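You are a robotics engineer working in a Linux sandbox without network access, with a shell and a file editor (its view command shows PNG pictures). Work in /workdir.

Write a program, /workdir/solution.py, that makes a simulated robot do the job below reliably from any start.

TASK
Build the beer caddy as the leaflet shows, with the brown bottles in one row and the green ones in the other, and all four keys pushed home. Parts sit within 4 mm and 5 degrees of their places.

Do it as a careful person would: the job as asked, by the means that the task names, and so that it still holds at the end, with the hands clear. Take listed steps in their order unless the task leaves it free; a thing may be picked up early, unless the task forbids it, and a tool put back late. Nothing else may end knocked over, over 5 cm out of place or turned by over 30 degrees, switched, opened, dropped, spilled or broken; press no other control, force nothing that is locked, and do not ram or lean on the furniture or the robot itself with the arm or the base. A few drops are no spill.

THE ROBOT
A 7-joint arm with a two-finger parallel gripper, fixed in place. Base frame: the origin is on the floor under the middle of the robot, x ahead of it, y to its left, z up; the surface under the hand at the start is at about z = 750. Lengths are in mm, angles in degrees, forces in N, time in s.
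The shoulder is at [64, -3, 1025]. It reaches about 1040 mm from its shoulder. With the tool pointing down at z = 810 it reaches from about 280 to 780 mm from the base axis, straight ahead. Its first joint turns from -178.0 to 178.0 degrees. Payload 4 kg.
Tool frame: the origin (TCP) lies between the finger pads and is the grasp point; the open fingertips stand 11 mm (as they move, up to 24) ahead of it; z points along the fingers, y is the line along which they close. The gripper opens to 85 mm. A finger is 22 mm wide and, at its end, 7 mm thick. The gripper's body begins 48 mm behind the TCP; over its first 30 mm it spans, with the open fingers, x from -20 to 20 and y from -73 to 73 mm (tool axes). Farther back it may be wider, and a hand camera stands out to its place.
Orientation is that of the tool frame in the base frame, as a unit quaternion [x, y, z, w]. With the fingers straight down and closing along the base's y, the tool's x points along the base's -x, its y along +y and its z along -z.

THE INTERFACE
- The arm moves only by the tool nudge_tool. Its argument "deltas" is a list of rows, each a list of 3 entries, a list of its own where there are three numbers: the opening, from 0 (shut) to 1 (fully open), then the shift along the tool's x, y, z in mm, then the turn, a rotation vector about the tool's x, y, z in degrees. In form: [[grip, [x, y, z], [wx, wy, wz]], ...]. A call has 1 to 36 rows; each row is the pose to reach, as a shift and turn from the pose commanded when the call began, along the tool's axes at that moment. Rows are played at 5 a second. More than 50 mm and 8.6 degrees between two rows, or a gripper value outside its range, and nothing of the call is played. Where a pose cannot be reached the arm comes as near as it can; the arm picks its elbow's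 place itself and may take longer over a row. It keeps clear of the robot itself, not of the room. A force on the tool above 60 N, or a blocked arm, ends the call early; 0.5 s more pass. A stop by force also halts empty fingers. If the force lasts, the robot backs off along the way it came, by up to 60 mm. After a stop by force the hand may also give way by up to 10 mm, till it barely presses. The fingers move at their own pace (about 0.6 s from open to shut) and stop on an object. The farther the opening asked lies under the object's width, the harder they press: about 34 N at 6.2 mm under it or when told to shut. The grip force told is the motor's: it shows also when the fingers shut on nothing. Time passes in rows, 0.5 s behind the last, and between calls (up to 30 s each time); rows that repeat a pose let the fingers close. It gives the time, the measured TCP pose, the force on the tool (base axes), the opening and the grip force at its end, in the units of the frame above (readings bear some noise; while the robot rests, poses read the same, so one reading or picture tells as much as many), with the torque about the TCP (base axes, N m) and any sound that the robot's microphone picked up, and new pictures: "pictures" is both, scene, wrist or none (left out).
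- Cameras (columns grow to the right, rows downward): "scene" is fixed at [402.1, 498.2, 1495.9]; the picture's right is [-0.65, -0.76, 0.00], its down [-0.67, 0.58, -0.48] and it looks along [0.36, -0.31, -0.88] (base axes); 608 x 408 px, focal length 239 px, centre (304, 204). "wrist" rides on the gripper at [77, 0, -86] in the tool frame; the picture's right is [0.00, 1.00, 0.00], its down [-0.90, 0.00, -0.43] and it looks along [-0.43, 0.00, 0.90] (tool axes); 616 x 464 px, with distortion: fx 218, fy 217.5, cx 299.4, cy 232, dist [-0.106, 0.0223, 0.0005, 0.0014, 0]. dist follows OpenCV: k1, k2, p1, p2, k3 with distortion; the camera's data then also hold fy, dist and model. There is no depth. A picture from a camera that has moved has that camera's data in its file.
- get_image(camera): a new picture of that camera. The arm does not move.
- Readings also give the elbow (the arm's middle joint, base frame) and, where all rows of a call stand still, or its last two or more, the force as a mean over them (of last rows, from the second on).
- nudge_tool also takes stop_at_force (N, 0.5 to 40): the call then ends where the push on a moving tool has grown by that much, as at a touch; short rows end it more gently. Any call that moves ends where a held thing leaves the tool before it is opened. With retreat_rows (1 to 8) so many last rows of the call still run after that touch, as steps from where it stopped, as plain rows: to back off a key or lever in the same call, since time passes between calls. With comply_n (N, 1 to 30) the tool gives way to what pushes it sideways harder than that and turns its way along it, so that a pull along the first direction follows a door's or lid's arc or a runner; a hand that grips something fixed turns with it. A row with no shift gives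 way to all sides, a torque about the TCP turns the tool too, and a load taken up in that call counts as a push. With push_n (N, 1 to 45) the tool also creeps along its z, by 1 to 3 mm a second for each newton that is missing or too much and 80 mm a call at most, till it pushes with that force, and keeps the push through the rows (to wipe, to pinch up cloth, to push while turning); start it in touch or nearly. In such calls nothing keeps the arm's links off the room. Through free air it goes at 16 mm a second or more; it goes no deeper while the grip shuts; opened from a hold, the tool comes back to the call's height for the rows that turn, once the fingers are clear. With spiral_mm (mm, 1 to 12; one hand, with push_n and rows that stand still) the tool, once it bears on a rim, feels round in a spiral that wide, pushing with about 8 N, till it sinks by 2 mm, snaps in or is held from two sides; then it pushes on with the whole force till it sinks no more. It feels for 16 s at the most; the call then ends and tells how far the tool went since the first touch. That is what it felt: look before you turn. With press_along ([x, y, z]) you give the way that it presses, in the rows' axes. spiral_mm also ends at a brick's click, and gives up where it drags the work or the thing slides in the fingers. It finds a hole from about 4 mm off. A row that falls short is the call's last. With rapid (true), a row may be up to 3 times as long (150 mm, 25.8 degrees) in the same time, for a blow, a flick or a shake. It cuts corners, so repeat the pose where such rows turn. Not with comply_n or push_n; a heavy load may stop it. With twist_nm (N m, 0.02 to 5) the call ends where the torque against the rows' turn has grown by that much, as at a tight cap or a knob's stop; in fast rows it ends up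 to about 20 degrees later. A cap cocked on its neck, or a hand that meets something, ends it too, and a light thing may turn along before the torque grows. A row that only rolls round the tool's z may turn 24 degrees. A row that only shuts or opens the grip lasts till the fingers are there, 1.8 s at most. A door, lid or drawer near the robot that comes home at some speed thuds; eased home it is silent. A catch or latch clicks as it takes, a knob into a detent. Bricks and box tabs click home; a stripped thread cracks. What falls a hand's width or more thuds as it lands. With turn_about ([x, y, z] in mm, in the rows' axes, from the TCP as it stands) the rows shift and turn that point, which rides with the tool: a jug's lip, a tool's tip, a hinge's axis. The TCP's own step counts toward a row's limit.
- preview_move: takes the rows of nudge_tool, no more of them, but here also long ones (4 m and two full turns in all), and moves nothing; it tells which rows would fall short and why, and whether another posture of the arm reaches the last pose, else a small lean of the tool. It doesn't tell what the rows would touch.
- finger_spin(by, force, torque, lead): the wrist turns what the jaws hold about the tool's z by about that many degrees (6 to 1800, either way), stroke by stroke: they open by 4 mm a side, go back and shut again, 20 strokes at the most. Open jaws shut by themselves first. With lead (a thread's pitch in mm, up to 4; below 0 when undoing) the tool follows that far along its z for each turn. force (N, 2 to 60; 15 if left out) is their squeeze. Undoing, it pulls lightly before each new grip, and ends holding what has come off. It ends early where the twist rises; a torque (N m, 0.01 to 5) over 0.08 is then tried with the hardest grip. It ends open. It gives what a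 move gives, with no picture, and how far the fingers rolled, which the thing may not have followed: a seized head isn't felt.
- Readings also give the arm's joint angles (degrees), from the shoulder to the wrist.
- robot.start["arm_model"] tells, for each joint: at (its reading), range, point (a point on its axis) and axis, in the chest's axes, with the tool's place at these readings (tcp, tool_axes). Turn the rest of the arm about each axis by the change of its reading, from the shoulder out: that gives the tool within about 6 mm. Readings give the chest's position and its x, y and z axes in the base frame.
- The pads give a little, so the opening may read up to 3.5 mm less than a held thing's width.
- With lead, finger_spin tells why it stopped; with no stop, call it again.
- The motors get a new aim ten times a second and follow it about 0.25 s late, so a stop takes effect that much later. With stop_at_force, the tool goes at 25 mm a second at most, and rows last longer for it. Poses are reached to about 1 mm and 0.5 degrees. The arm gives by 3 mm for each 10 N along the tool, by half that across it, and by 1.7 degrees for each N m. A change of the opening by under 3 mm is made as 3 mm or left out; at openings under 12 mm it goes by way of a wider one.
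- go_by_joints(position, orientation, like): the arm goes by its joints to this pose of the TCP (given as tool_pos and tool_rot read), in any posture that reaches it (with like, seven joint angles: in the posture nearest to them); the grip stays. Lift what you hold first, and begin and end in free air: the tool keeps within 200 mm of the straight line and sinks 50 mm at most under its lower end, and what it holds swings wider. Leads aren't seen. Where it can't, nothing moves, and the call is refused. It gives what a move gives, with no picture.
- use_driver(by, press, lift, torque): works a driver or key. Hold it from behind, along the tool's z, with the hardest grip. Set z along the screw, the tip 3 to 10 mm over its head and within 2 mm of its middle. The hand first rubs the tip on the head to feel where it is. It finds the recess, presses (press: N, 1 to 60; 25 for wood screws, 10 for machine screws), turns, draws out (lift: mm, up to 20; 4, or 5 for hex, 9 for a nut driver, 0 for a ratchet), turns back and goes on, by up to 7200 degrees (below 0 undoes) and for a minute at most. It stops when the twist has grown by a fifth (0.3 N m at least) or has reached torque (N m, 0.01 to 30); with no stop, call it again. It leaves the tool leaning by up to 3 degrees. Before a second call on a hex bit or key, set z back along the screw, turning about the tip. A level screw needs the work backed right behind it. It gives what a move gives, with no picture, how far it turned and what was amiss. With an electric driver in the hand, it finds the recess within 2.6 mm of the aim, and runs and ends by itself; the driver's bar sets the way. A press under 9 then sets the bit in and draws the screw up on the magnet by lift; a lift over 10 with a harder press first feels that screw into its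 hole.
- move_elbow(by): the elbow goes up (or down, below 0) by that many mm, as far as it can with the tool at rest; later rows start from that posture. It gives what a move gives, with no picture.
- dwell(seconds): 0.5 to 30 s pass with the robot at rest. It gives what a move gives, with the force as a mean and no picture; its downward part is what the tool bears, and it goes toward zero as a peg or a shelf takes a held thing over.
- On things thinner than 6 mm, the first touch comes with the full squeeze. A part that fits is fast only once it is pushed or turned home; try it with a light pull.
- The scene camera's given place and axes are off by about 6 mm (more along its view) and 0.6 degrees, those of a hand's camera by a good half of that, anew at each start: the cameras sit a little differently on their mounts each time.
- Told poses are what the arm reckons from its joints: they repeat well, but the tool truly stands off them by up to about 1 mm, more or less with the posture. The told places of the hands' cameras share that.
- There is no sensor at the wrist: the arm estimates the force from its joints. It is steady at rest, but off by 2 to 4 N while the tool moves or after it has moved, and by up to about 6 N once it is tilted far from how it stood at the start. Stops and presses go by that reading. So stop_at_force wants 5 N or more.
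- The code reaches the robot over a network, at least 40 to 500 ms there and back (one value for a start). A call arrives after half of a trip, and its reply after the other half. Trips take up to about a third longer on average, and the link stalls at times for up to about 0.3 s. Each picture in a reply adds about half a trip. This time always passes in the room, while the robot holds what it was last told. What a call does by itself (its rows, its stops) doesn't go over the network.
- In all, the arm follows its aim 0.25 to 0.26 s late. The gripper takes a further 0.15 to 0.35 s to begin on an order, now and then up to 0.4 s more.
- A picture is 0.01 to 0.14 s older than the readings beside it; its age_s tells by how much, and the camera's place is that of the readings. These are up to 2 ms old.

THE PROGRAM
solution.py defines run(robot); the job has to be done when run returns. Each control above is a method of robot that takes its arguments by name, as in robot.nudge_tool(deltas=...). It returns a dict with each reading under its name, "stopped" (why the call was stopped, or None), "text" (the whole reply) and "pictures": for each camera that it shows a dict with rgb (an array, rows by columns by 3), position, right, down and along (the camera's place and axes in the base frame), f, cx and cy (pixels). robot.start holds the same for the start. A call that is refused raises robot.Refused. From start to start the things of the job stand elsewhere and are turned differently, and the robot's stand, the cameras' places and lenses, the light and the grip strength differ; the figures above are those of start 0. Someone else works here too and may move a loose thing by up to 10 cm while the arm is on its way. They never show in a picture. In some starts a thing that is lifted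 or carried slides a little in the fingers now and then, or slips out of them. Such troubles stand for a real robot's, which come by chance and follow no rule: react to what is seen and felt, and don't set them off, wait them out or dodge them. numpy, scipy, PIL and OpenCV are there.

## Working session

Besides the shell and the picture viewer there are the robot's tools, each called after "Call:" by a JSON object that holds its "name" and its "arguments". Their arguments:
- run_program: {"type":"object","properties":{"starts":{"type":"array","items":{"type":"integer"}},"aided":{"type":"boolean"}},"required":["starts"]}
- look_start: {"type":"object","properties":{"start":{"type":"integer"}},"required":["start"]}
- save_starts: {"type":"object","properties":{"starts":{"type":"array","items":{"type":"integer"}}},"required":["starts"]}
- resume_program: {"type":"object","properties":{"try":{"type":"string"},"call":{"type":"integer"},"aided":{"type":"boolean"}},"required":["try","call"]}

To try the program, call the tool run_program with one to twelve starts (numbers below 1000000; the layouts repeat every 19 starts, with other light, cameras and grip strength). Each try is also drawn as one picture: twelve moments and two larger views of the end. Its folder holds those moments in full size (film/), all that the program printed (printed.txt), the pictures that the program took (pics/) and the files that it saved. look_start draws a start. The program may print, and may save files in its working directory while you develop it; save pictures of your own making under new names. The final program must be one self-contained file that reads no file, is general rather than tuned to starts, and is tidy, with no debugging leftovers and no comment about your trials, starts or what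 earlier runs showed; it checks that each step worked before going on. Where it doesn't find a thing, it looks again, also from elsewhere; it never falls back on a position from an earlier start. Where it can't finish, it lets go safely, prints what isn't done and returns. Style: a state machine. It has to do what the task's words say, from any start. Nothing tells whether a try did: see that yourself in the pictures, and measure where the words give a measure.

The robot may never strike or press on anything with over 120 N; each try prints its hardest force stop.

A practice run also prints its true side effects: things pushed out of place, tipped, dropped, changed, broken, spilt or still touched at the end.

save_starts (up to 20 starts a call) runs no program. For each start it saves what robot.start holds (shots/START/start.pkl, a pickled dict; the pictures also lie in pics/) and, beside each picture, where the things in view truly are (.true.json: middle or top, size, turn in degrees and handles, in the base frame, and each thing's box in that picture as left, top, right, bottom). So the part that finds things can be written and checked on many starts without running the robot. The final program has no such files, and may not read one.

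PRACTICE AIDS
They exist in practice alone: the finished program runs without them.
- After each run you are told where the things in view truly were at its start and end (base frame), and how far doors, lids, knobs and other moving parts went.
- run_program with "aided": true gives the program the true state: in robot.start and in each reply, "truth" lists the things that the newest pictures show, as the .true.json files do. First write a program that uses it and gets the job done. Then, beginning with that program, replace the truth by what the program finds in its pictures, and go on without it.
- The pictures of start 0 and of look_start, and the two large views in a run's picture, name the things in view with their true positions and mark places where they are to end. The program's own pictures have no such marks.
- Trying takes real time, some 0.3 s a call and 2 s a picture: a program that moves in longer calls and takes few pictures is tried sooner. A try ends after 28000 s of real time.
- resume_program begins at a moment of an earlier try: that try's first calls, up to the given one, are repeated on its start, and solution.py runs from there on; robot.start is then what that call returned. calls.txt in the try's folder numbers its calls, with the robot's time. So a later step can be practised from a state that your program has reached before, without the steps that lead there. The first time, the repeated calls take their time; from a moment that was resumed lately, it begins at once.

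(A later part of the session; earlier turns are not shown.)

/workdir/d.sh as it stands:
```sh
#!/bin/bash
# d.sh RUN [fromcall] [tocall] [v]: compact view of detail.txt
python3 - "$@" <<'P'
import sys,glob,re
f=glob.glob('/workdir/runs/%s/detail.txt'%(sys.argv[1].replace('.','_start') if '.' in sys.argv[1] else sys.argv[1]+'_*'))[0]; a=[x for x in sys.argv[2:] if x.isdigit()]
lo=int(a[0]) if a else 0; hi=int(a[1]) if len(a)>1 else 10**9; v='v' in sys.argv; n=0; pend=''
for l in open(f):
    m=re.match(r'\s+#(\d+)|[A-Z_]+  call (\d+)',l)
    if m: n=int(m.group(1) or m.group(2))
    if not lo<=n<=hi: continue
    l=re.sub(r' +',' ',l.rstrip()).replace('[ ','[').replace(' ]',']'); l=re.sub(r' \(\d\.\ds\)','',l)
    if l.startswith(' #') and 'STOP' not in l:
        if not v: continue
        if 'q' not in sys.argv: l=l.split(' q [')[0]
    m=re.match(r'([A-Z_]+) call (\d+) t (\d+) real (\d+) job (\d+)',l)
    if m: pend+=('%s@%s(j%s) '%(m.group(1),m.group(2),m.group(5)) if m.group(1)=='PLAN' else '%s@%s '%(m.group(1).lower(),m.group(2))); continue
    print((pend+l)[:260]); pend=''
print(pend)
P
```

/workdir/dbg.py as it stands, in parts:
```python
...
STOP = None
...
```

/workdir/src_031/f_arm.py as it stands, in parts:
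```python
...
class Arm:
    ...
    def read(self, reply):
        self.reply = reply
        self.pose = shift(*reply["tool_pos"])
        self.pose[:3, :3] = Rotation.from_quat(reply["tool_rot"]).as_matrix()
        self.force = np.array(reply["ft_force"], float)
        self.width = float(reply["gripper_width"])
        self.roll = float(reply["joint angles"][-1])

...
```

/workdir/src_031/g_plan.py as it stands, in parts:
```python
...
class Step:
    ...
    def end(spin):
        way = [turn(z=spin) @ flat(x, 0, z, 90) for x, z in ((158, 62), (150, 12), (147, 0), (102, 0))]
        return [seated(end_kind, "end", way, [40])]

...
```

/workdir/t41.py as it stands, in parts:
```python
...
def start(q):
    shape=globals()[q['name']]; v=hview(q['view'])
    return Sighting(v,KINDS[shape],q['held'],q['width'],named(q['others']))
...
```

```bash
cd /workdir; for s in 69 71 72; do echo == $s; ./d.sh 031.$s | grep -v -E "key pic|stock pic|hold pic|slide pic|seat pic|touch beyond" | awk '/DROP /{f=1} f' | cut -c1-190 | head -42; done
```

```text
== 69
DROP side at [514.2 -354. 843.2]
TROUBLE dropped
recover@237 rise@239 survey@239  UNEXPECTED caddy side [518.0, -375.0, 806.0] yaw 0.0 tilt 32 off 23
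 [64] panel pic 255 side at [517.8 -375. 806.] z [0. 53. 85.] sh 0.94 n 1321 score 2.00 T-est [0.2 0. -0.] yaw 0.0 tilt 32/32.3 (32.2s)
 [65] panel pic 255 side at [515.3 -401.8 803.1] z [-4. 16. 99.] sh 0.89 n 450 score 0.65 T-est [-0.1 -1.1 -5.] yaw 1.0 tilt 4/9.7 (30.9s)
 check_panels ['side', 'side'] (71.4s)
examine@255  UNEXPECTED caddy side [515.0, -402.0, 798.0] yaw 0.0 tilt 4 off 5
 [69] panel pic 264 side at [517.6 -375.2 805.7] z [0. 53. 85.] sh 0.93 n 2307 score 2.62 T-est [0.4 0.3 0.1] yaw -0.0 tilt 32/32.2
 [70] panel pic 271 side at [514.5 -401.6 798.2] z [0. 7. 100.] sh 0.85 n 1305 score 1.77 T-est [0.6 -0.5 -0.2] yaw 0.0 tilt 4/4.0 (37.1s)
PLAN@271(j4)  plan None
 plan None
TROUBLE no way to take a side
recover@271 rise@272 survey@272  check_panels []
examine@288 PLAN@288(j4)  plan None
 plan None
TROUBLE no way to take a side
recover@288 rise@289 survey@289  check_panels []
examine@305 PLAN@305(j4)  plan None
 plan None
TROUBLE no way to take a side
recover@305 rise@306 survey@306  check_panels []
examine@322 PLAN@322(j4)  plan None
 plan None
TROUBLE no way to take a side
recover@322 finish@323 
== 71
carry@202 DROP side at [468.5 -172.2 1097.7]
 #204 STOP {'heard': 'thud'} [-0.6 -1. -0.2]
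 #205 STOP {'heard': 'thud, thud, thud'} [-0.8 -0.5 -0.3]
TROUBLE dropped
recover@205 rise@207 survey@207  UNEXPECTED caddy side [218.0, -190.0, 37.0] yaw 108.0 tilt 98 off 792
 [55] panel pic 223 side at [444.2 -141.7 805.8] z [9. -4. 100.] sh 0.30 n 312 score -0.34 T-est [-84.4 -207.4 -9.1] yaw 42.1 tilt 0/5.4 (87.8s)
 check_panels ['side'] (95.7s)
examine@223  [59] panel pic 232 side at [446.7 -144.2 813.8] z [15. 5. 99.] sh 0.26 n 507 score -0.79 T-est [-90.5 -201.6 8.] yaw 40.5 tilt 0/9.0 (121.2s)
TROUBLE the side is not where it was
recover@232 rise@233 survey@233  [60] panel pic 249 side at [440.1 -145. 816.2] z [19. -21. 96.] sh 0.28 n 308 score -0.41 T-est [-81. -203.6 -46.8] yaw 42.1 tilt 0/16.4 (90.5s)
 check_panels ['side'] (98.2s)
examine@249  [65] panel pic 256 side at [457.3 -129.1 827.8] z [21. -29. 93.] sh 0.24 n 515 score -0.71 T-est [-121.4 -185.8 -63.] yaw 37.6 tilt 0/21.1 (108.2s)
TROUBLE the side is not where it was
recover@256 rise@257 survey@257  UNEXPECTED caddy side [217.0, -190.0, 37.0] yaw 106.0 tilt 99 off 792
 UNEXPECTED caddy side [217.0, -191.0, 37.0] yaw 106.0 tilt 99 off 792
 [66] panel pic 273 side at [500.7 -33.7 824.9] z [-28. -4. 96.] sh 0.30 n 301 score -0.54 T-est [-271.6 -92.3 -109.5] yaw 12.4 tilt 0/16.1 (93.0s)
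 check_panels ['side'] (100.2s)
examine@273  [70] panel pic 279 side at [495. 2.9 777.3] z [0. -81. -59.] sh 0.62 n 483 score -0.04 T-est [-336.4 21.5 -66.3] yaw 5.4 tilt 0/125.8 (104.0s)
TROUBLE the side is not where it was
recover@279 rise@280 survey@280  [71] panel pic 296 side at [483. 5.2 782.9] z [1. 97. 25.] sh 0.50 n 567 score 0.18 T-est [-338.4 -3.5 80.5] yaw 5.5 tilt 0/75.4 (95.2s)
 check_panels ['side'] (102.9s)
examine@296  [75] panel pic 305 side at [506.5 4.9 760.5] z [1. 99. 11.] sh 0.38 n 98 score -0.17 T-est [-337.7 35.5 61.2] yaw 5.8 tilt 0/83.7 (135.5s)
TROUBLE the side is not where it was
recover@305 finish@306 
== 72
carry@184 DROP side at [455.3 -255.6 1082.3]
 #186 STOP {'heard': 'thud, thud'} [0.9 1.5 -0.8]
TROUBLE dropped
recover@187 rise@189 survey@189  UNEXPECTED caddy side [428.0, -305.0, 782.0] yaw 3.0 tilt 82 off 79
 [49] panel pic 205 side at [427.7 -305. 782.9] z [2. 99. 11.] sh 0.85 n 945 score 1.50 T-est [0.3 -0.9 -0.1] yaw -0.0 tilt 82/83.9 (31.0s)
 check_panels ['side'] (38.7s)
examine@205  [53] panel pic 213 side at [427.5 -305.3 782.1] z [2. 99. 14.] sh 0.85 n 1757 score 2.04 T-est [0.5 -0. -0.3] yaw -0.1 tilt 82/81.9
PLAN@213(j4)  plan set down the side: side at [427.5 -305.3 782.1] tilt 81 g118 -> [553.9 -485. 754.5]
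inspect@213 pick@213  [54] refit pic 218 side d [0.6 -0.1 -0.1 -0.4 0.1 0.1] sh 0.83 n 121 T-est [-0. 0.1 -0.3] yaw -0.2 tilt 82/81.6
release@233 examine@235  [60] panel pic 244 side at [555.3 -525.4 755.2] z [0. 100. -0.] sh 0.89 n 1003 score 1.64 T-est [0.8 -1.2 -0.3] yaw 0.3 tilt 90/90.2
PLAN@244(j4)  plan put back the side: side at [555.3 -525.4 755.2] tilt 90 g550 -> [520.1 -336. 880.]
inspect@244 pick@244  [61] refit pic 249 side d [-1.7 -0.2 -0.1] sh 0.92 n 164 T-est [2.5 -1.2 -0.5] yaw 0.4 tilt 90/90.2
release@268 examine@270  UNEXPECTED caddy side [481.0, -314.0, 879.0] yaw -90.0 tilt 90 off 22
 [67] panel pic 276 side at [480.1 -314.6 879.3] z [-98. 20. 0.] sh 0.80 n 805 score 1.27 T-est [0.2 -0.6 -0.9] yaw 0.0 tilt 90/89.9 (28.9s)
PLAN@276(j4)  plan side: side at [480.1 -314.6 879.3] tilt 89 g0 -> [0. 67.5 35.]
inspect@276 pick@276  [68] refit pic 279 side d [0.5 -0.4 -0.1 0.1 0.2 0.] sh 0.85 n 116 T-est [0. -1. -0.4] yaw 1.0 tilt 90/89.7
PLAN@305(j5)  plan side: side at [480.1 -248. 798.] tilt 0 g0 -> [0. -67.5 35.]
inspect@305 pick@305  [75] refit pic 311 side d [0.7 -0.7 0.2] sh 0.91 n 125 T-est [-0.7 0.7 0.] yaw -0.2 tilt 0/0.0
PLAN@334(j6)  plan long divider: long divider at [480.1 -204. 790.5] tilt 0 g7 -> [0. 0. 21.]
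inspect@334 pick@334  [82] refit pic 338 long divider d [-0.1 -0.3 -0.] sh 0.90 n 152 T-est [0. 0.3 -0.5] yaw 0.0 tilt 0/0.0
carry@343 DROP long divider at [481.9 -199.4 875.5]
TROUBLE dropped
recover@346 rise@348 survey@348  UNEXPECTED long divider [482.0, -199.0, 806.0] yaw 0.0 tilt 0 off 14
 [84] panel pic 364 long divider at [481.5 -199.7 807.1] z [0. 1. 100.] sh 0.73 n 827 score 1.11 T-est [-0.5 -0.7 -1.1] yaw -0.2 tilt 0/0.6 (47.9s)
 check_panels ['long divider'] (53.8s)
examine@364  [88] panel pic 373 long divider at [481.7 -199. 806.8] z [-0. 1. 100.] sh 0.78 n 1442 score 1.63 T-est [0.3 -0. -0.8] yaw -0.2 tilt 0/0.5 (49.9s)
PLAN@373(j6)  plan long divider: long divider at [481.7 -199. 806.8] tilt 0 g7 -> [0. 0. 21.]
inspect@373 pick@373  [89] refit pic 375 long divider d [0.2 -0. -0.1] sh 0.90 n 149 T-est [0.1 0. -0.8] yaw -0.1 tilt 0/0.5
PLAN@398(j7)  plan short divider: short divider at [560. -159.9 788.] tilt 0 g0 -> [34. 0. 36.]
inspect@398 pick@398  [97] refit pic 402 short divider d [-0.7 0. 0.1] sh 1.00 n 129 T-est [0.6 -0.1 0.] yaw -0.1 tilt 0/0.0
PLAN@429(j8)  plan short divider: short divider at [400. -160. 788.] tilt 0 g0 -> [-34. 0. 36.]
inspect@429 pick@429  [105] refit pic 432 short divider d [-0.8 -0.1 -0.1] sh 0.99 n 128 T-est [0.8 0.1 0.] yaw 0.0 tilt 0/0.0
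carry@437 DROP short divider at [422.5 -42. 1099.3]
 #439 STOP {'heard': 'thud, thud'} [0.1 3.3 -0.6]
TROUBLE dropped
recover@440  #442 STOP {'heard': 'thud'} [0.5 2.1 -2.1]
rise@442 survey@442  UNEXPECTED short divider [209.0, -73.0, 49.0] yaw -139.0 tilt 90 off 765
 [107] panel pic 458 short divider at [482.9 -263.7 828.5] z [-0. -99. 11.] sh 0.65 n 534 score 0.36 T-est [-32.6 55. 281.4] yaw 0.7 tilt 0/83.5 (32.0s)
 check_panels ['short divider'] (36.9s)
examine@458  [111] panel pic 465 short divider at [478.8 -272.2 779.1] z [0. -100. -4.] sh 0.62 n 878 score 0.83 T-est [-29.3 -38.7 292.9] yaw 0.9 tilt 0/92.3 (54.3s)
TROUBLE the short divider is not where it was
recover@465 rise@466 survey@466  [112] panel pic 482 short divider at [484.2 -272.3 775.3] z [-1. -100. 8.] sh 0.72 n 599 score 0.89 T-est [-36.3 -7.9 295.6] yaw 1.2 tilt 0/85.6 (33.7s)
```

```bash
cd /workdir; cat > dr.py <<'E'
import glob,re,sys
for run in sorted(glob.glob('/workdir/runs/'+sys.argv[1])):
    txt=open(run+'/detail.txt').read()
    for m in re.finditer(r'DROP (.*?) at \[(.*?)\]',txt):
        rest=txt[m.end():]; e=re.search(r'\nPLAN|\nFINISH',rest); rest2=rest[:e.start()] if e else rest
        us=re.findall(r'UNEXPECTED ([a-z ]*) \[(.*?)\] yaw (\S+) tilt (\S+)',rest2); pl=re.search(r'  plan (.*?):',rest)
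        last={u[0]:u for u in us}
        print(run[-11:].replace('_start','.'),m.group(1)[:5],[int(float(x)) for x in m.group(2).split()],'->',[(u[0][-7:],[int(float(x)) for x in u[1].split(',')],u[3]) for u in last.values()],pl.group(1) if pl else None)
E
python3 dr.py '03[01]*'; python3 dr.py '028*' | head -40
```

```text
030.62 end [489, -439, 971] -> [('ddy end', [489, -439, 892], '0')] end
030.62 end [497, -482, 932] -> [] end
030.63 end [465, -137, 1223] -> [('y floor', [465, -102, 763], '0'), ('ddy end', [651, 13, 769], '95')] end
030.64 end [502, -425, 1005] -> [('ddy end', [501, -425, 892], '0')] end
030.64 end [516, -469, 907] -> [('ddy end', [497, 65, 884], '0')] None
030.65 end [452, -374, 1034] -> [('ddy end', [417, -334, 884], '43'), ('dge key', [598, 132, 762], '96'), ('dy side', [498, -372, 798], '5')] set down the end
030.65 end [582, 3, 863] -> [('ddy end', [549, -267, 1148], '41')] None
030.66 end [494, -342, 969] -> [] end
030.66 end [488, -380, 949] -> [('ddy end', [497, -523, 768], '98')] set down the end
030.67 end [399, -299, 1107] -> [('ddy end', [550, -260, 801], '103'), ('dy side', [428, -434, 798], '0'), ('divider', [535, -323, 788], '0'), ('divider', [447, -348, 790], '0')] set down the end
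030.67 end [333, -99, 909] -> [('ddy end', [330, -91, 884], '0')] end
031.68 side [482, -391, 1008] -> [('dy side', [439, -394, 789], '60')] put back the side
031.68 side [495, -430, 832] -> [('dy side', [491, -432, 798], '0')] side
031.68 long  [492, -341, 830] -> [('divider', [492, -374, 777], '90')] set down the long divider
031.68 short [408, -303, 827] -> [] short divider
031.69 side [514, -354, 843] -> [('dy side', [515, -402, 798], '4')] None
031.70 side [537, -243, 881] -> [('dy side', [550, -281, 784], '90')] put back the side
031.70 side [532, -201, 813] -> [] side
031.70 short [565, -98, 909] -> [('divider', [559, -96, 788], '0')] short divider
031.70 short [449, -114, 872] -> [('divider', [453, -114, 804], '0')] short divider
031.71 side [468, -172, 1097] -> [('dy side', [217, -191, 37], '99')] None
031.72 side [455, -255, 1082] -> [('dy side', [428, -305, 782], '82')] set down the side
031.72 long  [481, -199, 875] -> [('divider', [482, -199, 806], '0')] long divider
031.72 short [422, -42, 1099] -> [('divider', [209, -73, 49], '90')] None
031.73 side [603, -362, 842] -> [('dy side', [603, -399, 784], '90')] set down the side
031.73 long  [590, -271, 875] -> [('divider', [596, -307, 777], '90')] set down the long divider
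031.73 short [511, -238, 953] -> [('divider', [536, -275, 777], '90')] set down the short divider
031.73 short [670, -225, 833] -> [('divider', [676, -254, 777], '90')] set down the short divider
031.74 long  [465, -168, 1101] -> [('divider', [397, -32, 855], '118')] put back the long divider
031.74 short [460, -321, 828] -> [] short divider
031.74 short [619, -305, 807] -> [] short divider
031.75 side [565, -250, 1043] -> [('dy side', [551, -249, 798], '0')] side
031.75 long  [526, -58, 1087] -> [('divider', [656, 66, 753], '90')] put back the long divider
031.75 short [648, -164, 818] -> [] short divider
028.52 end r [555, -377, 971] -> [('ddy end', [474, -524, 807], '106')] end
028.52 end r [475, -352, 1104] -> [('ddy end', [449, -527, 761], '91'), ('dy side', [557, -335, 798], '0')] handle into one end
028.52 handl [531, 272, 931] -> [(' handle', [532, 273, 783], '33')] None
028.53 long  [453, 9, 1097] -> [('divider', [450, 62, 808], '13')] short divider
028.53 short [527, -122, 1037] -> [('divider', [576, -135, 772], '76')] short divider
028.53 short [400, -155, 869] -> [('divider', [387, -102, 766], '64')] None
028.54 long  [588, -281, 909] -> [('divider', [571, -284, 777], '90')] short divider
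028.54 short [508, -236, 869] -> [('divider', [507, -199, 758], '99')] short divider
028.54 short [480, -186, 1115] -> [('divider', [425, -251, 767], '99')] handle into one end
028.54 handl [551, 240, 973] -> [(' handle', [544, 231, 782], '28')] None
028.55 side  [515, -314, 1116] -> [('dy side', [490, -274, 767], '109')] side
028.55 side  [507, -390, 1081] -> [('dy side', [172, -288, 4], '90')] handle into one end
028.55 handl [526, 170, 902] -> [(' handle', [527, 181, 781], '90')] None
028.56 long  [483, -191, 1092] -> [('divider', [707, -296, 766], '89')] short divider
028.56 short [624, -173, 942] -> [('divider', [638, -183, 788], '0')] short divider
028.56 short [462, -53, 1090] -> [('divider', [497, -13, 779], '90')] None
028.57 side  [523, -246, 874] -> [('dy side', [480, -217, 798], '15')] side
028.58 end r [436, 8, 1114] -> [('ddy end', [702, 239, 777], '96'), ('dge key', [651, 216, 770], '90')] end
028.58 end r [499, -396, 964] -> [('ddy end', [661, -292, 798], '99')] handle into one end
028.58 handl [503, 276, 842] -> [('ddy end', [701, 240, 777], '96'), (' handle', [490, 284, 786], '13'), ('dge key', [647, 218, 769], '91')] None
028.59 side  [488, -342, 953] -> [('dy side', [472, -333, 798], '0')] side
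028.59 side  [521, -303, 1075] -> [('dy side', [473, -357, 790], '50')] handle into one end
028.59 handl [460, 210, 949] -> [(' handle', [442, 233, 781], '41'), ('dge key', [396, 149, 765], '90')] None
028.60 side  [575, -275, 1003] -> [('dy side', [519, -262, 787], '65')] side
028.60 side  [635, 5, 1084] -> [('dy side', [667, -1, 754], '90')] handle into one end
028.60 handl [579, 277, 844] -> [(' handle', [580, 279, 782], '26')] None
028.61 long  [474, -343, 870] -> [('divider', [472, -318, 790], '17')] short divider
```

```bash
cd /workdir; ls runs | sed 's/_start.*//' | uniq -c | tail -16 | tr '\n' ' '; cat > so.py <<'E'
import glob,re,sys
for run in sorted(sum([glob.glob('/workdir/runs/'+a) for a in sys.argv[1:]],[])):
    try: txt=open(run+'/detail.txt').read()
    except: continue
    for m in re.finditer(r'#(\d+) rows (\d+) sf (\S+) p \[(.*?)\].*\n   #\d+ STOP stopped in row (\d+): the held thing left',txt):
        head=txt[:m.start()]; pl=re.findall(r'  plan (.*?):',head)[-1]; state=re.findall(r'\n([A-Z_]+)  call',head)[-1]
        rest=txt[m.end():]; e=re.search(r'\nPLAN|\nFINISH',rest); rest2=rest[:e.start()] if e else rest
        us=re.findall(r'UNEXPECTED ([a-z ]*) \[(.*?)\] yaw (\S+) tilt (\S+)',rest2); last={u[0]:u for u in us}
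        print(run[-11:].replace('_start','.').lstrip('/'),m.group(1),pl[:14],state,'row %s/%s'%(m.group(5),m.group(2)),[int(float(x)) for x in m.group(4).split()],'->',[(u[0][-7:],[int(float(x)) for x in u[1].split(',')],u[3]) for u in last.values()][:2])
E
python3 so.py '01[7-9]*' '02*' '03*'
```

```text
      1 015       4 016       4 017       4 018      12 019       1 021       1 022       1 023       1 024      12 025      12 026      12 027      12 028       1 029       6 030       8 031 017.2 33 set down the f CARRY row 7/28 [607, -21, 1053] -> [('y floor', [538, -92, 763], '0')]
017.2 113 end RELEASE row 1/8 [438, -148, 1004] -> [('y floor', [445, -81, 764], '1'), ('ddy end', [428, 165, 803], '69')]
018.1 628 handle CARRY row 29/29 [627, 274, 855] -> []
018.2 434 brown bottle CARRY row 24/24 [648, -60, 846] -> [(' bottle', [660, -13, 845], '0')]
018.2 764 handle key PICK row 6/7 [397, 181, 848] -> []
018.2 895 handle key CARRY row 17/33 [337, 271, 1114] -> [('dge key', [378, 377, 769], '90')]
018.4 446 green bottle PICK row 6/7 [367, 340, 983] -> []
019.22 46 set down the k INSERT row 1/4 [681, -87, 801] -> [('dge key', [681, -103, 757], '90')]
019.24 457 short divider CARRY row 13/18 [433, -264, 1052] -> [('divider', [400, -272, 779], '60')]
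019.29 310 short divider PICK row 7/7 [553, -326, 866] -> []
019.30 34 set down the f APPROACH row 24/35 [458, -181, 815] -> [('y floor', [421, -71, 763], '0')]
025.19 343 brown bottle PICK row 7/7 [444, 448, 989] -> []
025.19 558 handle into th LET_GO row 3/8 [502, 33, 1018] -> [('y floor', [671, -8, 763], '0'), ('ddy end', [571, 17, 884], '0')]
025.21 114 set down the k CARRY row 14/20 [625, 58, 990] -> [('dge key', [706, 16, 757], '90')]
025.21 740 handle key CARRY row 12/25 [349, 406, 1087] -> [('dge key', [493, 465, 757], '90')]
025.22 40 set down the k APPROACH row 5/6 [681, -89, 803] -> [('dge key', [660, -108, 757], '90')]
025.25 82 end PICK row 7/7 [503, -536, 1057] -> []
025.25 321 brown bottle PICK row 7/7 [373, 239, 989] -> []
026.19 922 handle into on CARRY row 9/17 [495, 377, 1116] -> [(' handle', [530, 380, 781], '90')]
026.29 628 handle key PICK row 6/7 [634, 134, 836] -> [('dge key', [620, 157, 761], '90')]
027.19 132 set down the k CARRY row 2/7 [369, -468, 980] -> [('dge key', [416, -491, 761], '90')]
027.19 399 short divider PICK row 7/7 [644, -126, 865] -> [('divider', [635, -126, 788], '0')]
027.30 95 end CARRY row 3/8 [427, 65, 1189] -> [('ddy end', [215, -45, 753], '93')]
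027.33 154 set down the k CARRY row 7/14 [462, 186, 920] -> [('dge key', [473, 199, 781], '18')]
027.33 244 side CARRY row 4/11 [496, -339, 994] -> [('dy side', [557, -298, 778], '90')]
027.36 434 green bottle PICK row 7/7 [499, 329, 989] -> []
028.50 124 side CARRY row 6/11 [443, -334, 1075] -> [('dy side', [511, -320, 798], '15')]
028.51 120 side CARRY row 4/12 [579, -230, 1016] -> [('dy side', [539, -286, 784], '90')]
030.65 116 set down the e PICK row 3/7 [490, -445, 1006] -> []
030.65 148 set down the e PICK row 6/7 [489, -445, 1028] -> [('ddy end', [473, -599, 770], '97'), ('dy side', [497, -372, 798], '5')]
031.73 306 put back the s CARRY row 6/16 [680, -64, 1033] -> []
031.73 689 set down the s CARRY row 7/12 [559, -221, 1068] -> [('divider', [539, -171, 777], '33')]
```

```bash
cd /workdir; for s in 68 70 73 74 75; do echo == $s; ./d.sh 031.$s | grep -v -E "key pic|stock pic" | grep -B6 -A2 -E "TROUBLE [^d]" | cut -c1-200; done | head -120
```

```text
== 68
carry@434  [106] slide pic 438 still y -0.4 sh 0.83 n 142 T-est [-3.2 -0.5 -0.8] yaw -0.3 tilt 95/96.6
 [107] slide pic 441 still y -0.3 sh 0.83 n 142 T-est [-3. -0.7 -0.5] yaw 26.5 tilt 90/89.8
approach@441 align@442  [108] slide pic 443 SLID [0.3 0.2 1.2] y -0.6 sh 0.79 n 142 T-est [-2.8 -0.3 -0.7] yaw -34.1 tilt 90/90.1
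 [109] hold pic 443 xzp [0.1 1. 0.2] cad [0. 0. 0. 0. 0.] sh 0.72 n 114 sup 0.67 T-est [-1.9 0.2 -0.8] yaw -35.7 tilt 90/90.1 | T-est [0.1 1. 0.]
insert@443 seat@448  touch beyond -1.6
release@451 examine@453  [110] panel pic 460 long divider at [500.7 -519.6 853.6] z [100. -0. 0.] sh 0.65 n 426 score 0.64 T-est [-0.6 0.6 -1.3] yaw -1.1 tilt 90/89.9 (13.2s)
TROUBLE the long divider is not where it was
recover@460 rise@461 survey@463  [111] panel pic 479 long divider at [501.1 -518.6 853.6] z [100. 1. -1.] sh 0.73 n 358 score 0.73 T-est [-0.6 -0.5 -0.9] yaw 28.3 tilt 90/90.5 (25.5s)
 check_panels ['long divider'] (33.7s)
== 70
 UNEXPECTED caddy side [545.0, -345.0, 903.0] yaw 97.0 tilt 90 off 13
 [74] hold pic 294 xzp [-0.6 -0.1 -0.1] cad [0. 0. 0. 0. 0.] sh 0.31 n 42 sup 0.67 T-est [-4.1 -12.1 -0.2] yaw -32.3 tilt 90/89.9 | T-est [-0.8 0.3 0.]
 #296 STOP stopped in row 9: the force on the tool changed by as much a [1.6 0.3 -0.4]
 UNEXPECTED caddy side [546.0, -346.0, 903.0] yaw 97.0 tilt 90 off 14
 [75] hold pic 298 xzp [0.1 -0.1 0.] cad [0. 0. 0. 0. 0.] sh 0.26 n 35 sup 0.67 T-est [-4.2 -13.1 -0.] yaw -42.1 tilt 90/89.8 | T-est [-0.8 0.3 0.]
 [76] hold pic 302 xzp [-0.6 -0.1 -0.1] cad [0. 0. 0. 0. 0.] sh 0.30 n 41 sup 0.67 T-est [-4.1 -12.3 0.1] yaw 40.8 tilt 90/90.1 | T-est [-0.8 0.3 0.]
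TROUBLE the part does not go in
recover@302 carry@303  UNEXPECTED caddy side [545.0, -346.0, 937.0] yaw 96.0 tilt 90 off 13
 [77] slide pic 304 still y 1.0 sh 0.45 n 183 T-est [-4. -12.5 0.6] yaw 9.9 tilt 90/90.0
--
insert@308  [81] hold pic 313 xzp [-0.3 -0.1 -0.1] cad [0. 0. 0. 0. 0.] sh 0.30 n 41 sup 0.67 T-est [-3.9 -12.4 0.1] yaw 28.9 tilt 90/89.9 | T-est [-0.8 0.3 0.]
 [82] hold pic 317 xzp [-0.4 -0.1 -0.1] cad [0. 0. 0. 0. 0.] sh 0.32 n 46 sup 0.67 T-est [-4.1 -12. 0.7] yaw 21.3 tilt 90/89.9 | T-est [-0.8 0.3 0.]
 UNEXPECTED caddy side [545.0, -344.0, 904.0] yaw 96.0 tilt 90 off 12
 [83] hold pic 321 xzp [0.1 -0. 0.] cad [0. 0. 0. 0. 0.] sh 0.36 n 51 sup 0.67 T-est [-2.8 -12. 0.5] yaw 29.6 tilt 90/89.9 | T-est [-0.8 0.3 0.]
 UNEXPECTED caddy side [545.0, -345.0, 905.0] yaw 96.0 tilt 90 off 12
 [84] hold pic 325 xzp [1.3 0.3 0.2] cad [0. 0. 0. 0. 0.] sh 0.41 n 56 sup 0.67 T-est [-1.6 -12.9 0.5] yaw 13.9 tilt 90/90.0 | T-est [-0.8 0.3 0.]
TROUBLE the part does not go in
recover@325 carry@326  UNEXPECTED caddy side [546.0, -345.0, 938.0] yaw 95.0 tilt 90 off 13
 [85] slide pic 327 SLID [0.7 0.5 1.2] y 0.9 sh 0.54 n 183 T-est [-1. -12.5 0.1] yaw 0.2 tilt 90/90.0
== 73
 [72] hold pic 282 xzp [-1.2 -0.6 0.1] cad [0.9 -2.1 -0.2 -0. 0.] sh 0.86 n 154 sup 0.72 T-est [-1.2 -0.3 0.] yaw -0.1 tilt 90/90.0 | T-est [-0.4 2.5 0.2]
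insert@282 seat@283  touch beyond -0.6
release@286 examine@288  [73] panel pic 296 side at [679.6 -0.5 754.9] z [0. 100. 1.] sh 0.85 n 907 score 1.47 T-est [-0.5 -0.9 0.4] yaw -0.1 tilt 90/89.7
PLAN@296(j5)  plan put back the side: side at [679.6 -0.5 754.9] tilt 89 g157 -> [650.6 -448.8 880.]
inspect@296 pick@296  [74] refit pic 300 side d [0.2 0.6 0.2] sh 0.91 n 147 T-est [-1.1 -0.9 0.2] yaw -0.3 tilt 90/89.7
carry@305  #306 STOP stopped in row 6: the held thing left the tool; the commande {'heard': 'thud'} [4.2 -1.4 2.]
TROUBLE the arm was stopped on its way
recover@306 rise@307 survey@307  [76] panel pic 323 side at [682.2 -0.4 755.6] z [-0. 100. -2.] sh 0.84 n 1561 score 1.89 T-est [-0.6 -1.6 -0.2] yaw -0.3 tilt 90/91.1
 check_panels ['side'] (14.8s)
--
 [95] hold pic 394 xzp [0. -0. -0.] cad [0.1 -0.1 0.8 -0. 0.] sh 0.83 n 102 sup 0.79 T-est [-3. 0.9 0.4] yaw 0.2 tilt 1/0.1 | T-est [0.1 0.7 -0.8]
 #396 STOP stopped in row 10: the force on the tool changed by as much [0.7 -0.6 1.6]
 [96] hold pic 398 xzp [-0. 0.1 -0.1] cad [-0.1 0.3 0.4 0.1 0.] sh 0.87 n 107 sup 0.78 T-est [-3.9 -0.3 -0.3] yaw 0.1 tilt 0/0.1 | T-est [0.2 0.3 -0.4]
 #400 STOP stopped in row 10: the force on the tool changed by as much [0. 0.1 0.7]
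 [97] hold pic 402 xzp [-0. 0. -0.] cad [0.5 0.3 0.7 0. 0.] sh 0.87 n 107 sup 0.79 T-est [-2.9 -0.2 -0.1] yaw -0.1 tilt 1/0.4 | T-est [-0.3 0. -0.7]
 [98] hold pic 406 xzp [-0. 0.1 -0.1] cad [-0.8 0.9 0.3 -0. 0.] sh 0.83 n 102 sup 0.81 T-est [-2.9 0.2 -0.3] yaw -0.1 tilt 1/0.1 | T-est [0.6 0.1 -0.3]
TROUBLE the part does not go in
recover@406 carry@407  [99] slide pic 408 still y -0.1 sh 0.76 n 66 T-est [-3. -0.2 0.3] yaw 0.0 tilt 1/0.2
 [100] slide pic 410 still y -0.0 sh 0.74 n 66 T-est [-3.1 0.4 -0.2] yaw 0.0 tilt 1/0.3
--
insert@412  [103] hold pic 419 xzp [-0. 0.1 -0.] cad [0.2 0.4 0.3 0.1 0.] sh 0.82 n 101 sup 0.80 T-est [-3.3 0.3 -0.1] yaw 0.1 tilt 1/0.1 | T-est [0.6 0.2 -0.3]
 #421 STOP stopped in row 10: the force on the tool changed by as much [-0.1 -1.3 1.7]
 [104] hold pic 423 xzp [0. 0. -0.] cad [-0. 0. 0.4 0.1 0.] sh 0.86 n 106 sup 0.79 T-est [-3.2 0.5 0.4] yaw -0.1 tilt 0/0.3 | T-est [0.7 0.2 -0.4]
 [105] hold pic 427 xzp [0. 0.1 -0.] cad [-0.3 0.1 0.2 -0.1 0.] sh 0.84 n 103 sup 0.79 T-est [-3.7 0.5 0.7] yaw -0.2 tilt 1/0.4 | T-est [-0. 0.1 -0.2]
 UNEXPECTED caddy side [433.0, -27.0, 870.0] yaw -90.0 tilt 1 off 4
 [106] hold pic 431 xzp [0. 0. -0.] cad [-1.1 0.6 0.2 -0. 0.] sh 0.84 n 103 sup 0.80 T-est [-3.9 0.7 0.2] yaw -0.0 tilt 1/0.1 | T-est [0.1 0.6 -0.2]
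TROUBLE the part does not go in
recover@431 carry@432  [107] slide pic 433 still y -0.4 sh 0.79 n 66 T-est [-3.1 -0. -0.] yaw -0.0 tilt 1/0.2
 UNEXPECTED caddy side [451.0, -279.0, 1088.0] yaw 155.0 tilt 12 off 5
--
 check_panels ['short divider'] (39.5s)
 [162] seat pic 671 d [-0.4 0.4 -0.4 0.4 0.2 -0.4] cad [-0. -0.1 0.6 -0. 0.] sh 0.80 n 564 err 0.17 T-est [1.3 -0.4 -0.7] yaw 0.3 tilt 0/0.5 (19.2s)
examine@671  [163] panel pic 680 short divider at [535.8 -274.7 777.] z [0. 100. 1.] sh 0.88 n 1093 score 1.68 T-est [0. 0. 0.4] yaw -11.9 tilt 90/89.5
PLAN@680(j7)  plan set down the short divider: short divider at [535.8 -274.7 777.] tilt 89 g224 -> [710. -0. 753.] (22.3s)
inspect@680 pick@680  [164] refit pic 683 short divider d [-0. -0.1 -0.1] sh 0.91 n 137 T-est [0.1 0. 0.3] yaw -11.7 tilt 90/89.5
carry@688  #689 STOP stopped in row 7: the held thing left the tool; the commande [1.9 -1.1 1.4]
TROUBLE the arm was stopped on its way
recover@689 rise@690 survey@690  UNEXPECTED short divider [539.0, -171.0, 777.0] yaw -91.0 tilt 33 off 47
 [166] panel pic 706 short divider at [538.8 -169.7 777.4] z [0. 54. 84.] sh 0.84 n 436 score 1.00 T-est [-0.2 0.8 -1.] yaw -0.1 tilt 33/32.9 (33.7s)
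--
carry@722  [174] slide pic 725 still y -0.4 sh 0.83 n 66 T-est [-1.2 0.7 -1.3] yaw -0.2 tilt 35/34.2
 [175] slide pic 728 still y 0.0 sh 0.77 n 66 T-est [-0.1 -0.3 -0.6] yaw 0.0 tilt 1/0.1
approach@728 align@729  [176] slide pic 730 still y 0.8 sh 0.83 n 66 T-est [-0.6 -0.4 -1.3] yaw 0.3 tilt 1/0.2
 [177] hold pic 730 xzp [0.1 0.3 0.2] cad [-1.2 -0.6 0.5 0.2 0.] sh 0.76 n 96 sup 0.84 T-est [-0.5 -0.1 -0.8] yaw 0.4 tilt 1/0.2 | T-est [2. 0.6 -0.5]
insert@730 seat@735  touch beyond -0.1
release@738 examine@740  [178] panel pic 749 short divider at [602.8 -363.8 788.1] z [0. -1. 100.] sh 0.74 n 358 score 0.74 T-est [0.2 -0.2 -0.1] yaw 0.2 tilt 0/0.6 (11.3s)
TROUBLE the short divider is not where it was
recover@749 rise@750 survey@750  [179] panel pic 766 short divider at [602.4 -362.8 796.9] z [1. -6. 100.] sh 0.73 n 411 score 0.78 T-est [0.4 -0.8 -8.9] yaw -0.0 tilt 0/3.3 (21.6s)
 check_panels ['short divider'] (28.1s)
== 74
approach@433 align@434  [107] slide pic 435 still y -0.1 sh 0.92 n 66 T-est [-0.4 1. -0.3] yaw 0.0 tilt 2/2.2
 [108] hold pic 435 xzp [-0.4 -0. -0.1] cad [-0.2 -0. 0.5 0. 0.] sh 0.95 n 121 sup 0.79 T-est [-0.9 1. -0.4] yaw 0.1 tilt 2/2.2 | T-est [1.2 -0.1 -0.5]
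insert@435  [109] hold pic 442 xzp [0.2 0.1 -0.] cad [-0.2 0.5 1.1 -0.1 0.] sh 0.89 n 82 sup 0.64 T-est [-0.2 1.2 -0.5] yaw 0.1 tilt 2/2.6 | T-est [1.4 -0.6 -1.1]
 [110] hold pic 446 xzp [0.5 0.2 -0.] cad [0.4 0.2 0.7 0.1 0.] sh 0.88 n 82 sup 0.64 T-est [-0. 1. 0.5] yaw 0.1 tilt 3/2.7 | T-est [1. -0.9 -0.7]
 [111] hold pic 450 xzp [-0.2 0.1 0.] cad [0.4 -0.1 0.7 0. 0.] sh 0.92 n 86 sup 0.65 T-est [0.6 0.8 0.5] yaw 0.1 tilt 2/2.5 | T-est [0.7 -0.7 -0.7]
 [112] hold pic 454 xzp [0.2 0.1 -0.] cad [-0. 0.2 0.8 0. 0.] sh 0.94 n 87 sup 0.63 T-est [0.9 0.5 0.5] yaw 0.0 tilt 2/2.6 | T-est [0.7 -1. -0.8]
TROUBLE the part does not go in
recover@454 carry@455  [113] slide pic 456 still y 0.1 sh 0.91 n 66 T-est [0.6 0.6 0.6] yaw -0.1 tilt 1/0.2
 [114] slide pic 458 still y 0.0 sh 0.90 n 66 T-est [0.6 0.9 1.] yaw -0.1 tilt 1/0.2
== 75
 [50] hold pic 187 xzp [-1. -0. -0.] cad [-0.2 -0.6 0.6 0. 0.] sh 0.68 n 60 sup 0.82 T-est [0.4 0.7 0.2] yaw 0.7 tilt 1/0.2 | T-est [0.2 0.2 -0.6]
insert@187 seat@190  touch beyond 0.5
release@193 verify@195  [51] seat pic 196 d [-0.8 0.3 -0.3 -0.4 -0.1 -0.1] cad [-0.4 0.4 0.2 -0.1 0.] sh 0.85 n 41 err 0.23 T-est [1. 0.4 0.1] yaw 0.1 tilt 0/0.4
PLAN@196(j3)  plan set down the key: key at [430.2 -524.9 761.] tilt 90 g118 -> [555. -525. 750.]
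pick@202  UNEXPECTED wedge key [514.0, -527.0, 761.0] yaw 145.0 tilt 90 off 84
 [53] refit pic 207 key d [-0. 0. 0.] sh 0.00 n 0 T-est [-58.4 4. 48.3] yaw -42.2 tilt 90/90.0
TROUBLE the key is not where it was
recover@207 rise@208 survey@208  check_panels []
examine@224 PLAN@224(j3)  plan set down the key: key at [513.6 -529. 761.] tilt 90 g118 -> [555. -525. 750.] (15.9s)
```

```bash
cd /workdir; ./d.sh 031.74 395 480 v | grep -v -E "key pic|stock pic" | cut -c1-170 | tail -62; ./d.sh 031.70 268 294 | cut -c1-200
```

```text
inspect@421 pick@421  #422 rows 7 sf None p [472.1 -358.3 952.5] F [2.3 -0.2 -0.8] w 15.9
 #423 rows 12 sf 20 p [481.9 -319.3 870.7] F [1.9 0. 0.9] w 15.9
 [103] refit pic 424 short divider d [-0.6 -0.2 -0.2] sh 1.00 n 128 T-est [-0.4 0.8 -0.1] yaw 0.4 tilt 0/0.2
 #425 rows 2 sf None p [482. -319.4 870.8] F [1.9 0. 1.] w 15.9
 #426 rows 8 sf 10 p [481.4 -319.8 820.9] F [2. -0.5 1.8] w 15.9
 #427 rows 1 sf None p [481.4 -319.9 820.6] F [2. -1.1 1.6] w 5.9
 #429 rows 7 sf 25 p [481.3 -319.6 865.9] F [1.9 -1.5 -1.8] w 5.9
carry@429  #430 rows 16 sf None p [453.6 -113.6 1114.1] F [0.9 -0.1 -0.4] w 5.9
 [105] slide pic 431 still y -0.4 sh 0.87 n 66 T-est [-0.1 0.6 -0.5] yaw -0.4 tilt 0/0.4
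 #432 rows 5 sf 20 p [469. -94.8 1027.3] F [1.5 -1.4 0.6] w 5.9
 [106] slide pic 433 still y 0.1 sh 0.93 n 66 T-est [0.2 0.8 0.3] yaw 0.1 tilt 0/0.3
approach@433  #434 rows 15 sf 15 p [469.6 -113.4 936.7] F [0.9 -0.8 -0.6] w 5.9
align@434  [107] slide pic 435 still y -0.1 sh 0.92 n 66 T-est [-0.4 1. -0.3] yaw 0.0 tilt 2/2.2
 [108] hold pic 435 xzp [-0.4 -0. -0.1] cad [-0.2 -0. 0.5 0. 0.] sh 0.95 n 121 sup 0.79 T-est [-0.9 1. -0.4] yaw 0.1 tilt 2/2.2 | T-est [1.2 -0.1 -0.5]
insert@435  #436 rows 3 sf 14 p [469.6 -113.1 931.9] F [2.1 -1.2 0.] w 5.9
 #437 rows 2 sf 14 p [469.7 -113.1 930.9] F [1.6 -1.1 0.1] w 5.9
 #438 rows 10 sf 14 p [469.8 -114.3 921.7] F [1.8 0.1 2.5] w 5.9
 #439 rows 11 sf 14 p [469.9 -115.8 873.7] F [0.7 0.3 4.7] w 5.9
 #440 rows 10 sf 14 p [470.2 -116.6 867.3] F [1.3 0.6 9.6] w 5.9
 #441 rows 4 sf None p [470. -116.1 874.] F [2.1 -0.4 -0.6] w 5.9
 [109] hold pic 442 xzp [0.2 0.1 -0.] cad [-0.2 0.5 1.1 -0.1 0.] sh 0.89 n 82 sup 0.64 T-est [-0.2 1.2 -0.5] yaw 0.1 tilt 2/2.6 | T-est [1.4 -0.6 -1.1]
 #443 rows 2 sf 14 p [469.6 -116.3 873.4] F [1.7 -0.2 1.] w 5.9
 #444 rows 10 sf 14 p [470.5 -116.5 867.4] F [1.1 -0.6 8.4] w 5.9
 #445 rows 4 sf None p [469.7 -115.3 874.2] F [1.2 0.9 0.4] w 5.9
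 [110] hold pic 446 xzp [0.5 0.2 -0.] cad [0.4 0.2 0.7 0.1 0.] sh 0.88 n 82 sup 0.64 T-est [-0. 1. 0.5] yaw 0.1 tilt 3/2.7 | T-est [1. -0.9 -0.7]
 #447 rows 2 sf 14 p [470.1 -115.9 873.] F [1.8 1.3 2.7] w 5.9
 #448 rows 10 sf 14 p [470.6 -117.2 867.1] F [0.9 -0.6 8.1] w 5.9
 #449 rows 4 sf None p [469.4 -116.4 874.3] F [1.2 0.3 -0.1] w 5.9
 [111] hold pic 450 xzp [-0.2 0.1 0.] cad [0.4 -0.1 0.7 0. 0.] sh 0.92 n 86 sup 0.65 T-est [0.6 0.8 0.5] yaw 0.1 tilt 2/2.5 | T-est [0.7 -0.7 -0.7]
 #451 rows 2 sf 14 p [469.7 -116.4 873.8] F [1.2 0.1 3.5] w 5.9
 #452 rows 10 sf 14 p [469.9 -116.1 866.4] F [0.9 -0.1 7.3] w 5.9
 #453 rows 4 sf None p [469.5 -116.5 874.4] F [1.2 0.7 1.3] w 5.9
 [112] hold pic 454 xzp [0.2 0.1 -0.] cad [-0. 0.2 0.8 0. 0.] sh 0.94 n 87 sup 0.63 T-est [0.9 0.5 0.5] yaw 0.0 tilt 2/2.6 | T-est [0.7 -1. -0.8]
TROUBLE the part does not go in
recover@454  #455 rows 36 sf 30 p [469.2 -95.6 1028.3] F [0.9 0.2 -0.7] w 5.9
carry@455  [113] slide pic 456 still y 0.1 sh 0.91 n 66 T-est [0.6 0.6 0.6] yaw -0.1 tilt 1/0.2
 #457 rows 3 sf None p [470.2 -95.3 1028.9] F [1.3 -0.6 -0.5] w 5.9
 [114] slide pic 458 still y 0.0 sh 0.90 n 66 T-est [0.6 0.9 1.] yaw -0.1 tilt 1/0.2
approach@458  #459 rows 15 sf 15 p [469. -112.7 937.4] F [2.4 0.4 0.1] w 5.9
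align@459  [115] slide pic 460 still y 0.4 sh 0.92 n 66 T-est [0.4 0.1 0.5] yaw -0.1 tilt 2/2.2
 [116] hold pic 460 xzp [-0.8 0.1 -0.2] cad [0.1 -0.2 0.8 -0. 0.] sh 0.93 n 118 sup 0.74 T-est [-0.5 0.3 0.6] yaw -0.1 tilt 2/2.1 | T-est [0.6 -0.8 -0.8]
insert@460  #461 rows 3 sf 14 p [470.4 -113.6 932.4] F [0.8 0.5 1.5] w 5.9
 #462 rows 2 sf 14 p [470.4 -113.7 931.5] F [0.7 -1.3 1.8] w 5.9
 #463 rows 10 sf 14 p [470.1 -113.6 923.] F [3.2 -1.1 1.4] w 5.9
 #464 rows 11 sf 14 p [470.7 -116. 873.2] F [1. -0.8 1.9] w 5.9
 #465 rows 10 sf 14 p [470.6 -116. 866.3] F [1.5 -0.1 6.2] w 5.9
 #466 rows 4 sf None p [470.2 -115.7 874.9] F [2.1 0.1 0.] w 5.9
 [117] hold pic 467 xzp [0.5 0.1 -0.] cad [0. 0.2 1.3 -0. 0.] sh 0.90 n 84 sup 0.69 T-est [0.3 0.4 1.3] yaw -0.1 tilt 2/2.1 | T-est [0.6 -1. -1.3]
 #468 rows 2 sf 14 p [470. -115.9 873.8] F [2.5 -0.2 -0.1] w 5.9
 #469 rows 10 sf 14 p [470.5 -117.1 868.2] F [0.4 -0.9 6.9] w 5.9
 #470 rows 4 sf None p [470. -116.2 875.5] F [0. 0.8 -0.2] w 5.9
 [118] hold pic 471 xzp [0. 0. 0.] cad [-0.4 0. 1.4 0. 0.] sh 0.91 n 85 sup 0.68 T-est [0.2 0.8 0.7] yaw -0.1 tilt 3/2.7 | T-est [0.9 -1. -1.4]
 #472 rows 2 sf 14 p [470. -116. 875.1] F [-0.3 0.9 2.1] w 5.9
 #473 rows 10 sf 14 p [469.6 -116.1 864.5] F [2.1 -0.2 0.5] w 5.9
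seat@473  #474 rows 6 sf 12 p [469.6 -116.6 850.6] F [2.3 -0.2 1.4] w 5.9
release@474  #475 rows 1 sf None p [469.7 -116.6 850.9] F [2.3 0.2 1.8] w 15.9
 #476 rows 8 sf 15 p [469.2 -115.5 900.7] F [1.1 0.8 -0.8] w 15.9
verify@476  [119] seat pic 477 d [-0. 1.3 1.9 0.3 -1. 0.1] cad [0.4 0.3 1.1 -0. 0.] sh 1.00 n 129 err 0.58 T-est [-1.7 -0.3 -3.] yaw -0.2 tilt 1/1.1
 #478 rows 16 sf None p [458.3 -83.2 1041.6] F [3. 1.4 0.7] w 15.9
 #479 rows 16 sf None p [450.7 -98. 990.6] F [1.3 -0.2 0.9] w 15.9
 #480 rows 4 sf 20 p [458.2 -105.3 973.6] F [1.6 0.1 0.9] w 15.9

 [66] panel pic 270 side at [540.4 -278.6 880.9] z [-100. -8. -0.] sh 0.83 n 838 score 1.37 T-est [0.9 -0.3 -0.5] yaw 1.3 tilt 90/90.2 (22.8s)
PLAN@270(j4)  plan put back the side: side at [540.4 -278.6 880.9] tilt 90 g204 -> [584.2 -329.5 880.]
inspect@270 pick@270  [67] refit pic 273 side d [0.1 -0.6 0.1 0. -0.1 -0.1] sh 0.76 n 107 T-est [1. 0.3 -0.6] yaw -0.4 tilt 90/90.0
 UNEXPECTED caddy side [540.0, -268.0, 879.0] yaw -86.0 tilt 90 off 11
carry@278  UNEXPECTED caddy side [496.0, -308.0, 973.0] yaw 48.0 tilt 91 off 12
 [69] slide pic 281 still y 0.8 sh 0.54 n 183 T-est [-1.8 -11.6 0.4] yaw 40.1 tilt 91/91.1
 UNEXPECTED caddy side [545.0, -345.0, 935.0] yaw 94.0 tilt 90 off 13
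 [70] slide pic 283 still y 1.0 sh 0.45 n 183 T-est [-4.7 -12.2 0.5] yaw -29.3 tilt 90/90.1
approach@283 align@284  UNEXPECTED caddy side [545.0, -345.0, 909.0] yaw 95.0 tilt 90 off 14
 [71] slide pic 285 still y 0.9 sh 0.47 n 183 T-est [-4.7 -12.7 0.6] yaw -26.1 tilt 90/90.1
 [72] hold pic 285 xzp [0.3 0.2 0.1] cad [0. 0. 0. 0. 0.] sh 0.31 n 43 sup 0.67 T-est [-4.4 -12.8 0.6] yaw -43.2 tilt 90/90.1 | T-est [-0.8 0.3 0.]
insert@285  UNEXPECTED caddy side [545.0, -346.0, 903.0] yaw 96.0 tilt 90 off 14
 [73] hold pic 290 xzp [-0. -0. -0.] cad [0. 0. 0. 0. 0.] sh 0.34 n 46 sup 0.67 T-est [-3.8 -13. 0.3] yaw -38.1 tilt 90/90.1 | T-est [-0.8 0.3 0.]
 UNEXPECTED caddy side [545.0, -345.0, 903.0] yaw 97.0 tilt 90 off 13
 [74] hold pic 294 xzp [-0.6 -0.1 -0.1] cad [0. 0. 0. 0. 0.] sh 0.31 n 42 sup 0.67 T-est [-4.1 -12.1 -0.2] yaw -32.3 tilt 90/89.9 | T-est [-0.8 0.3 0.]
```

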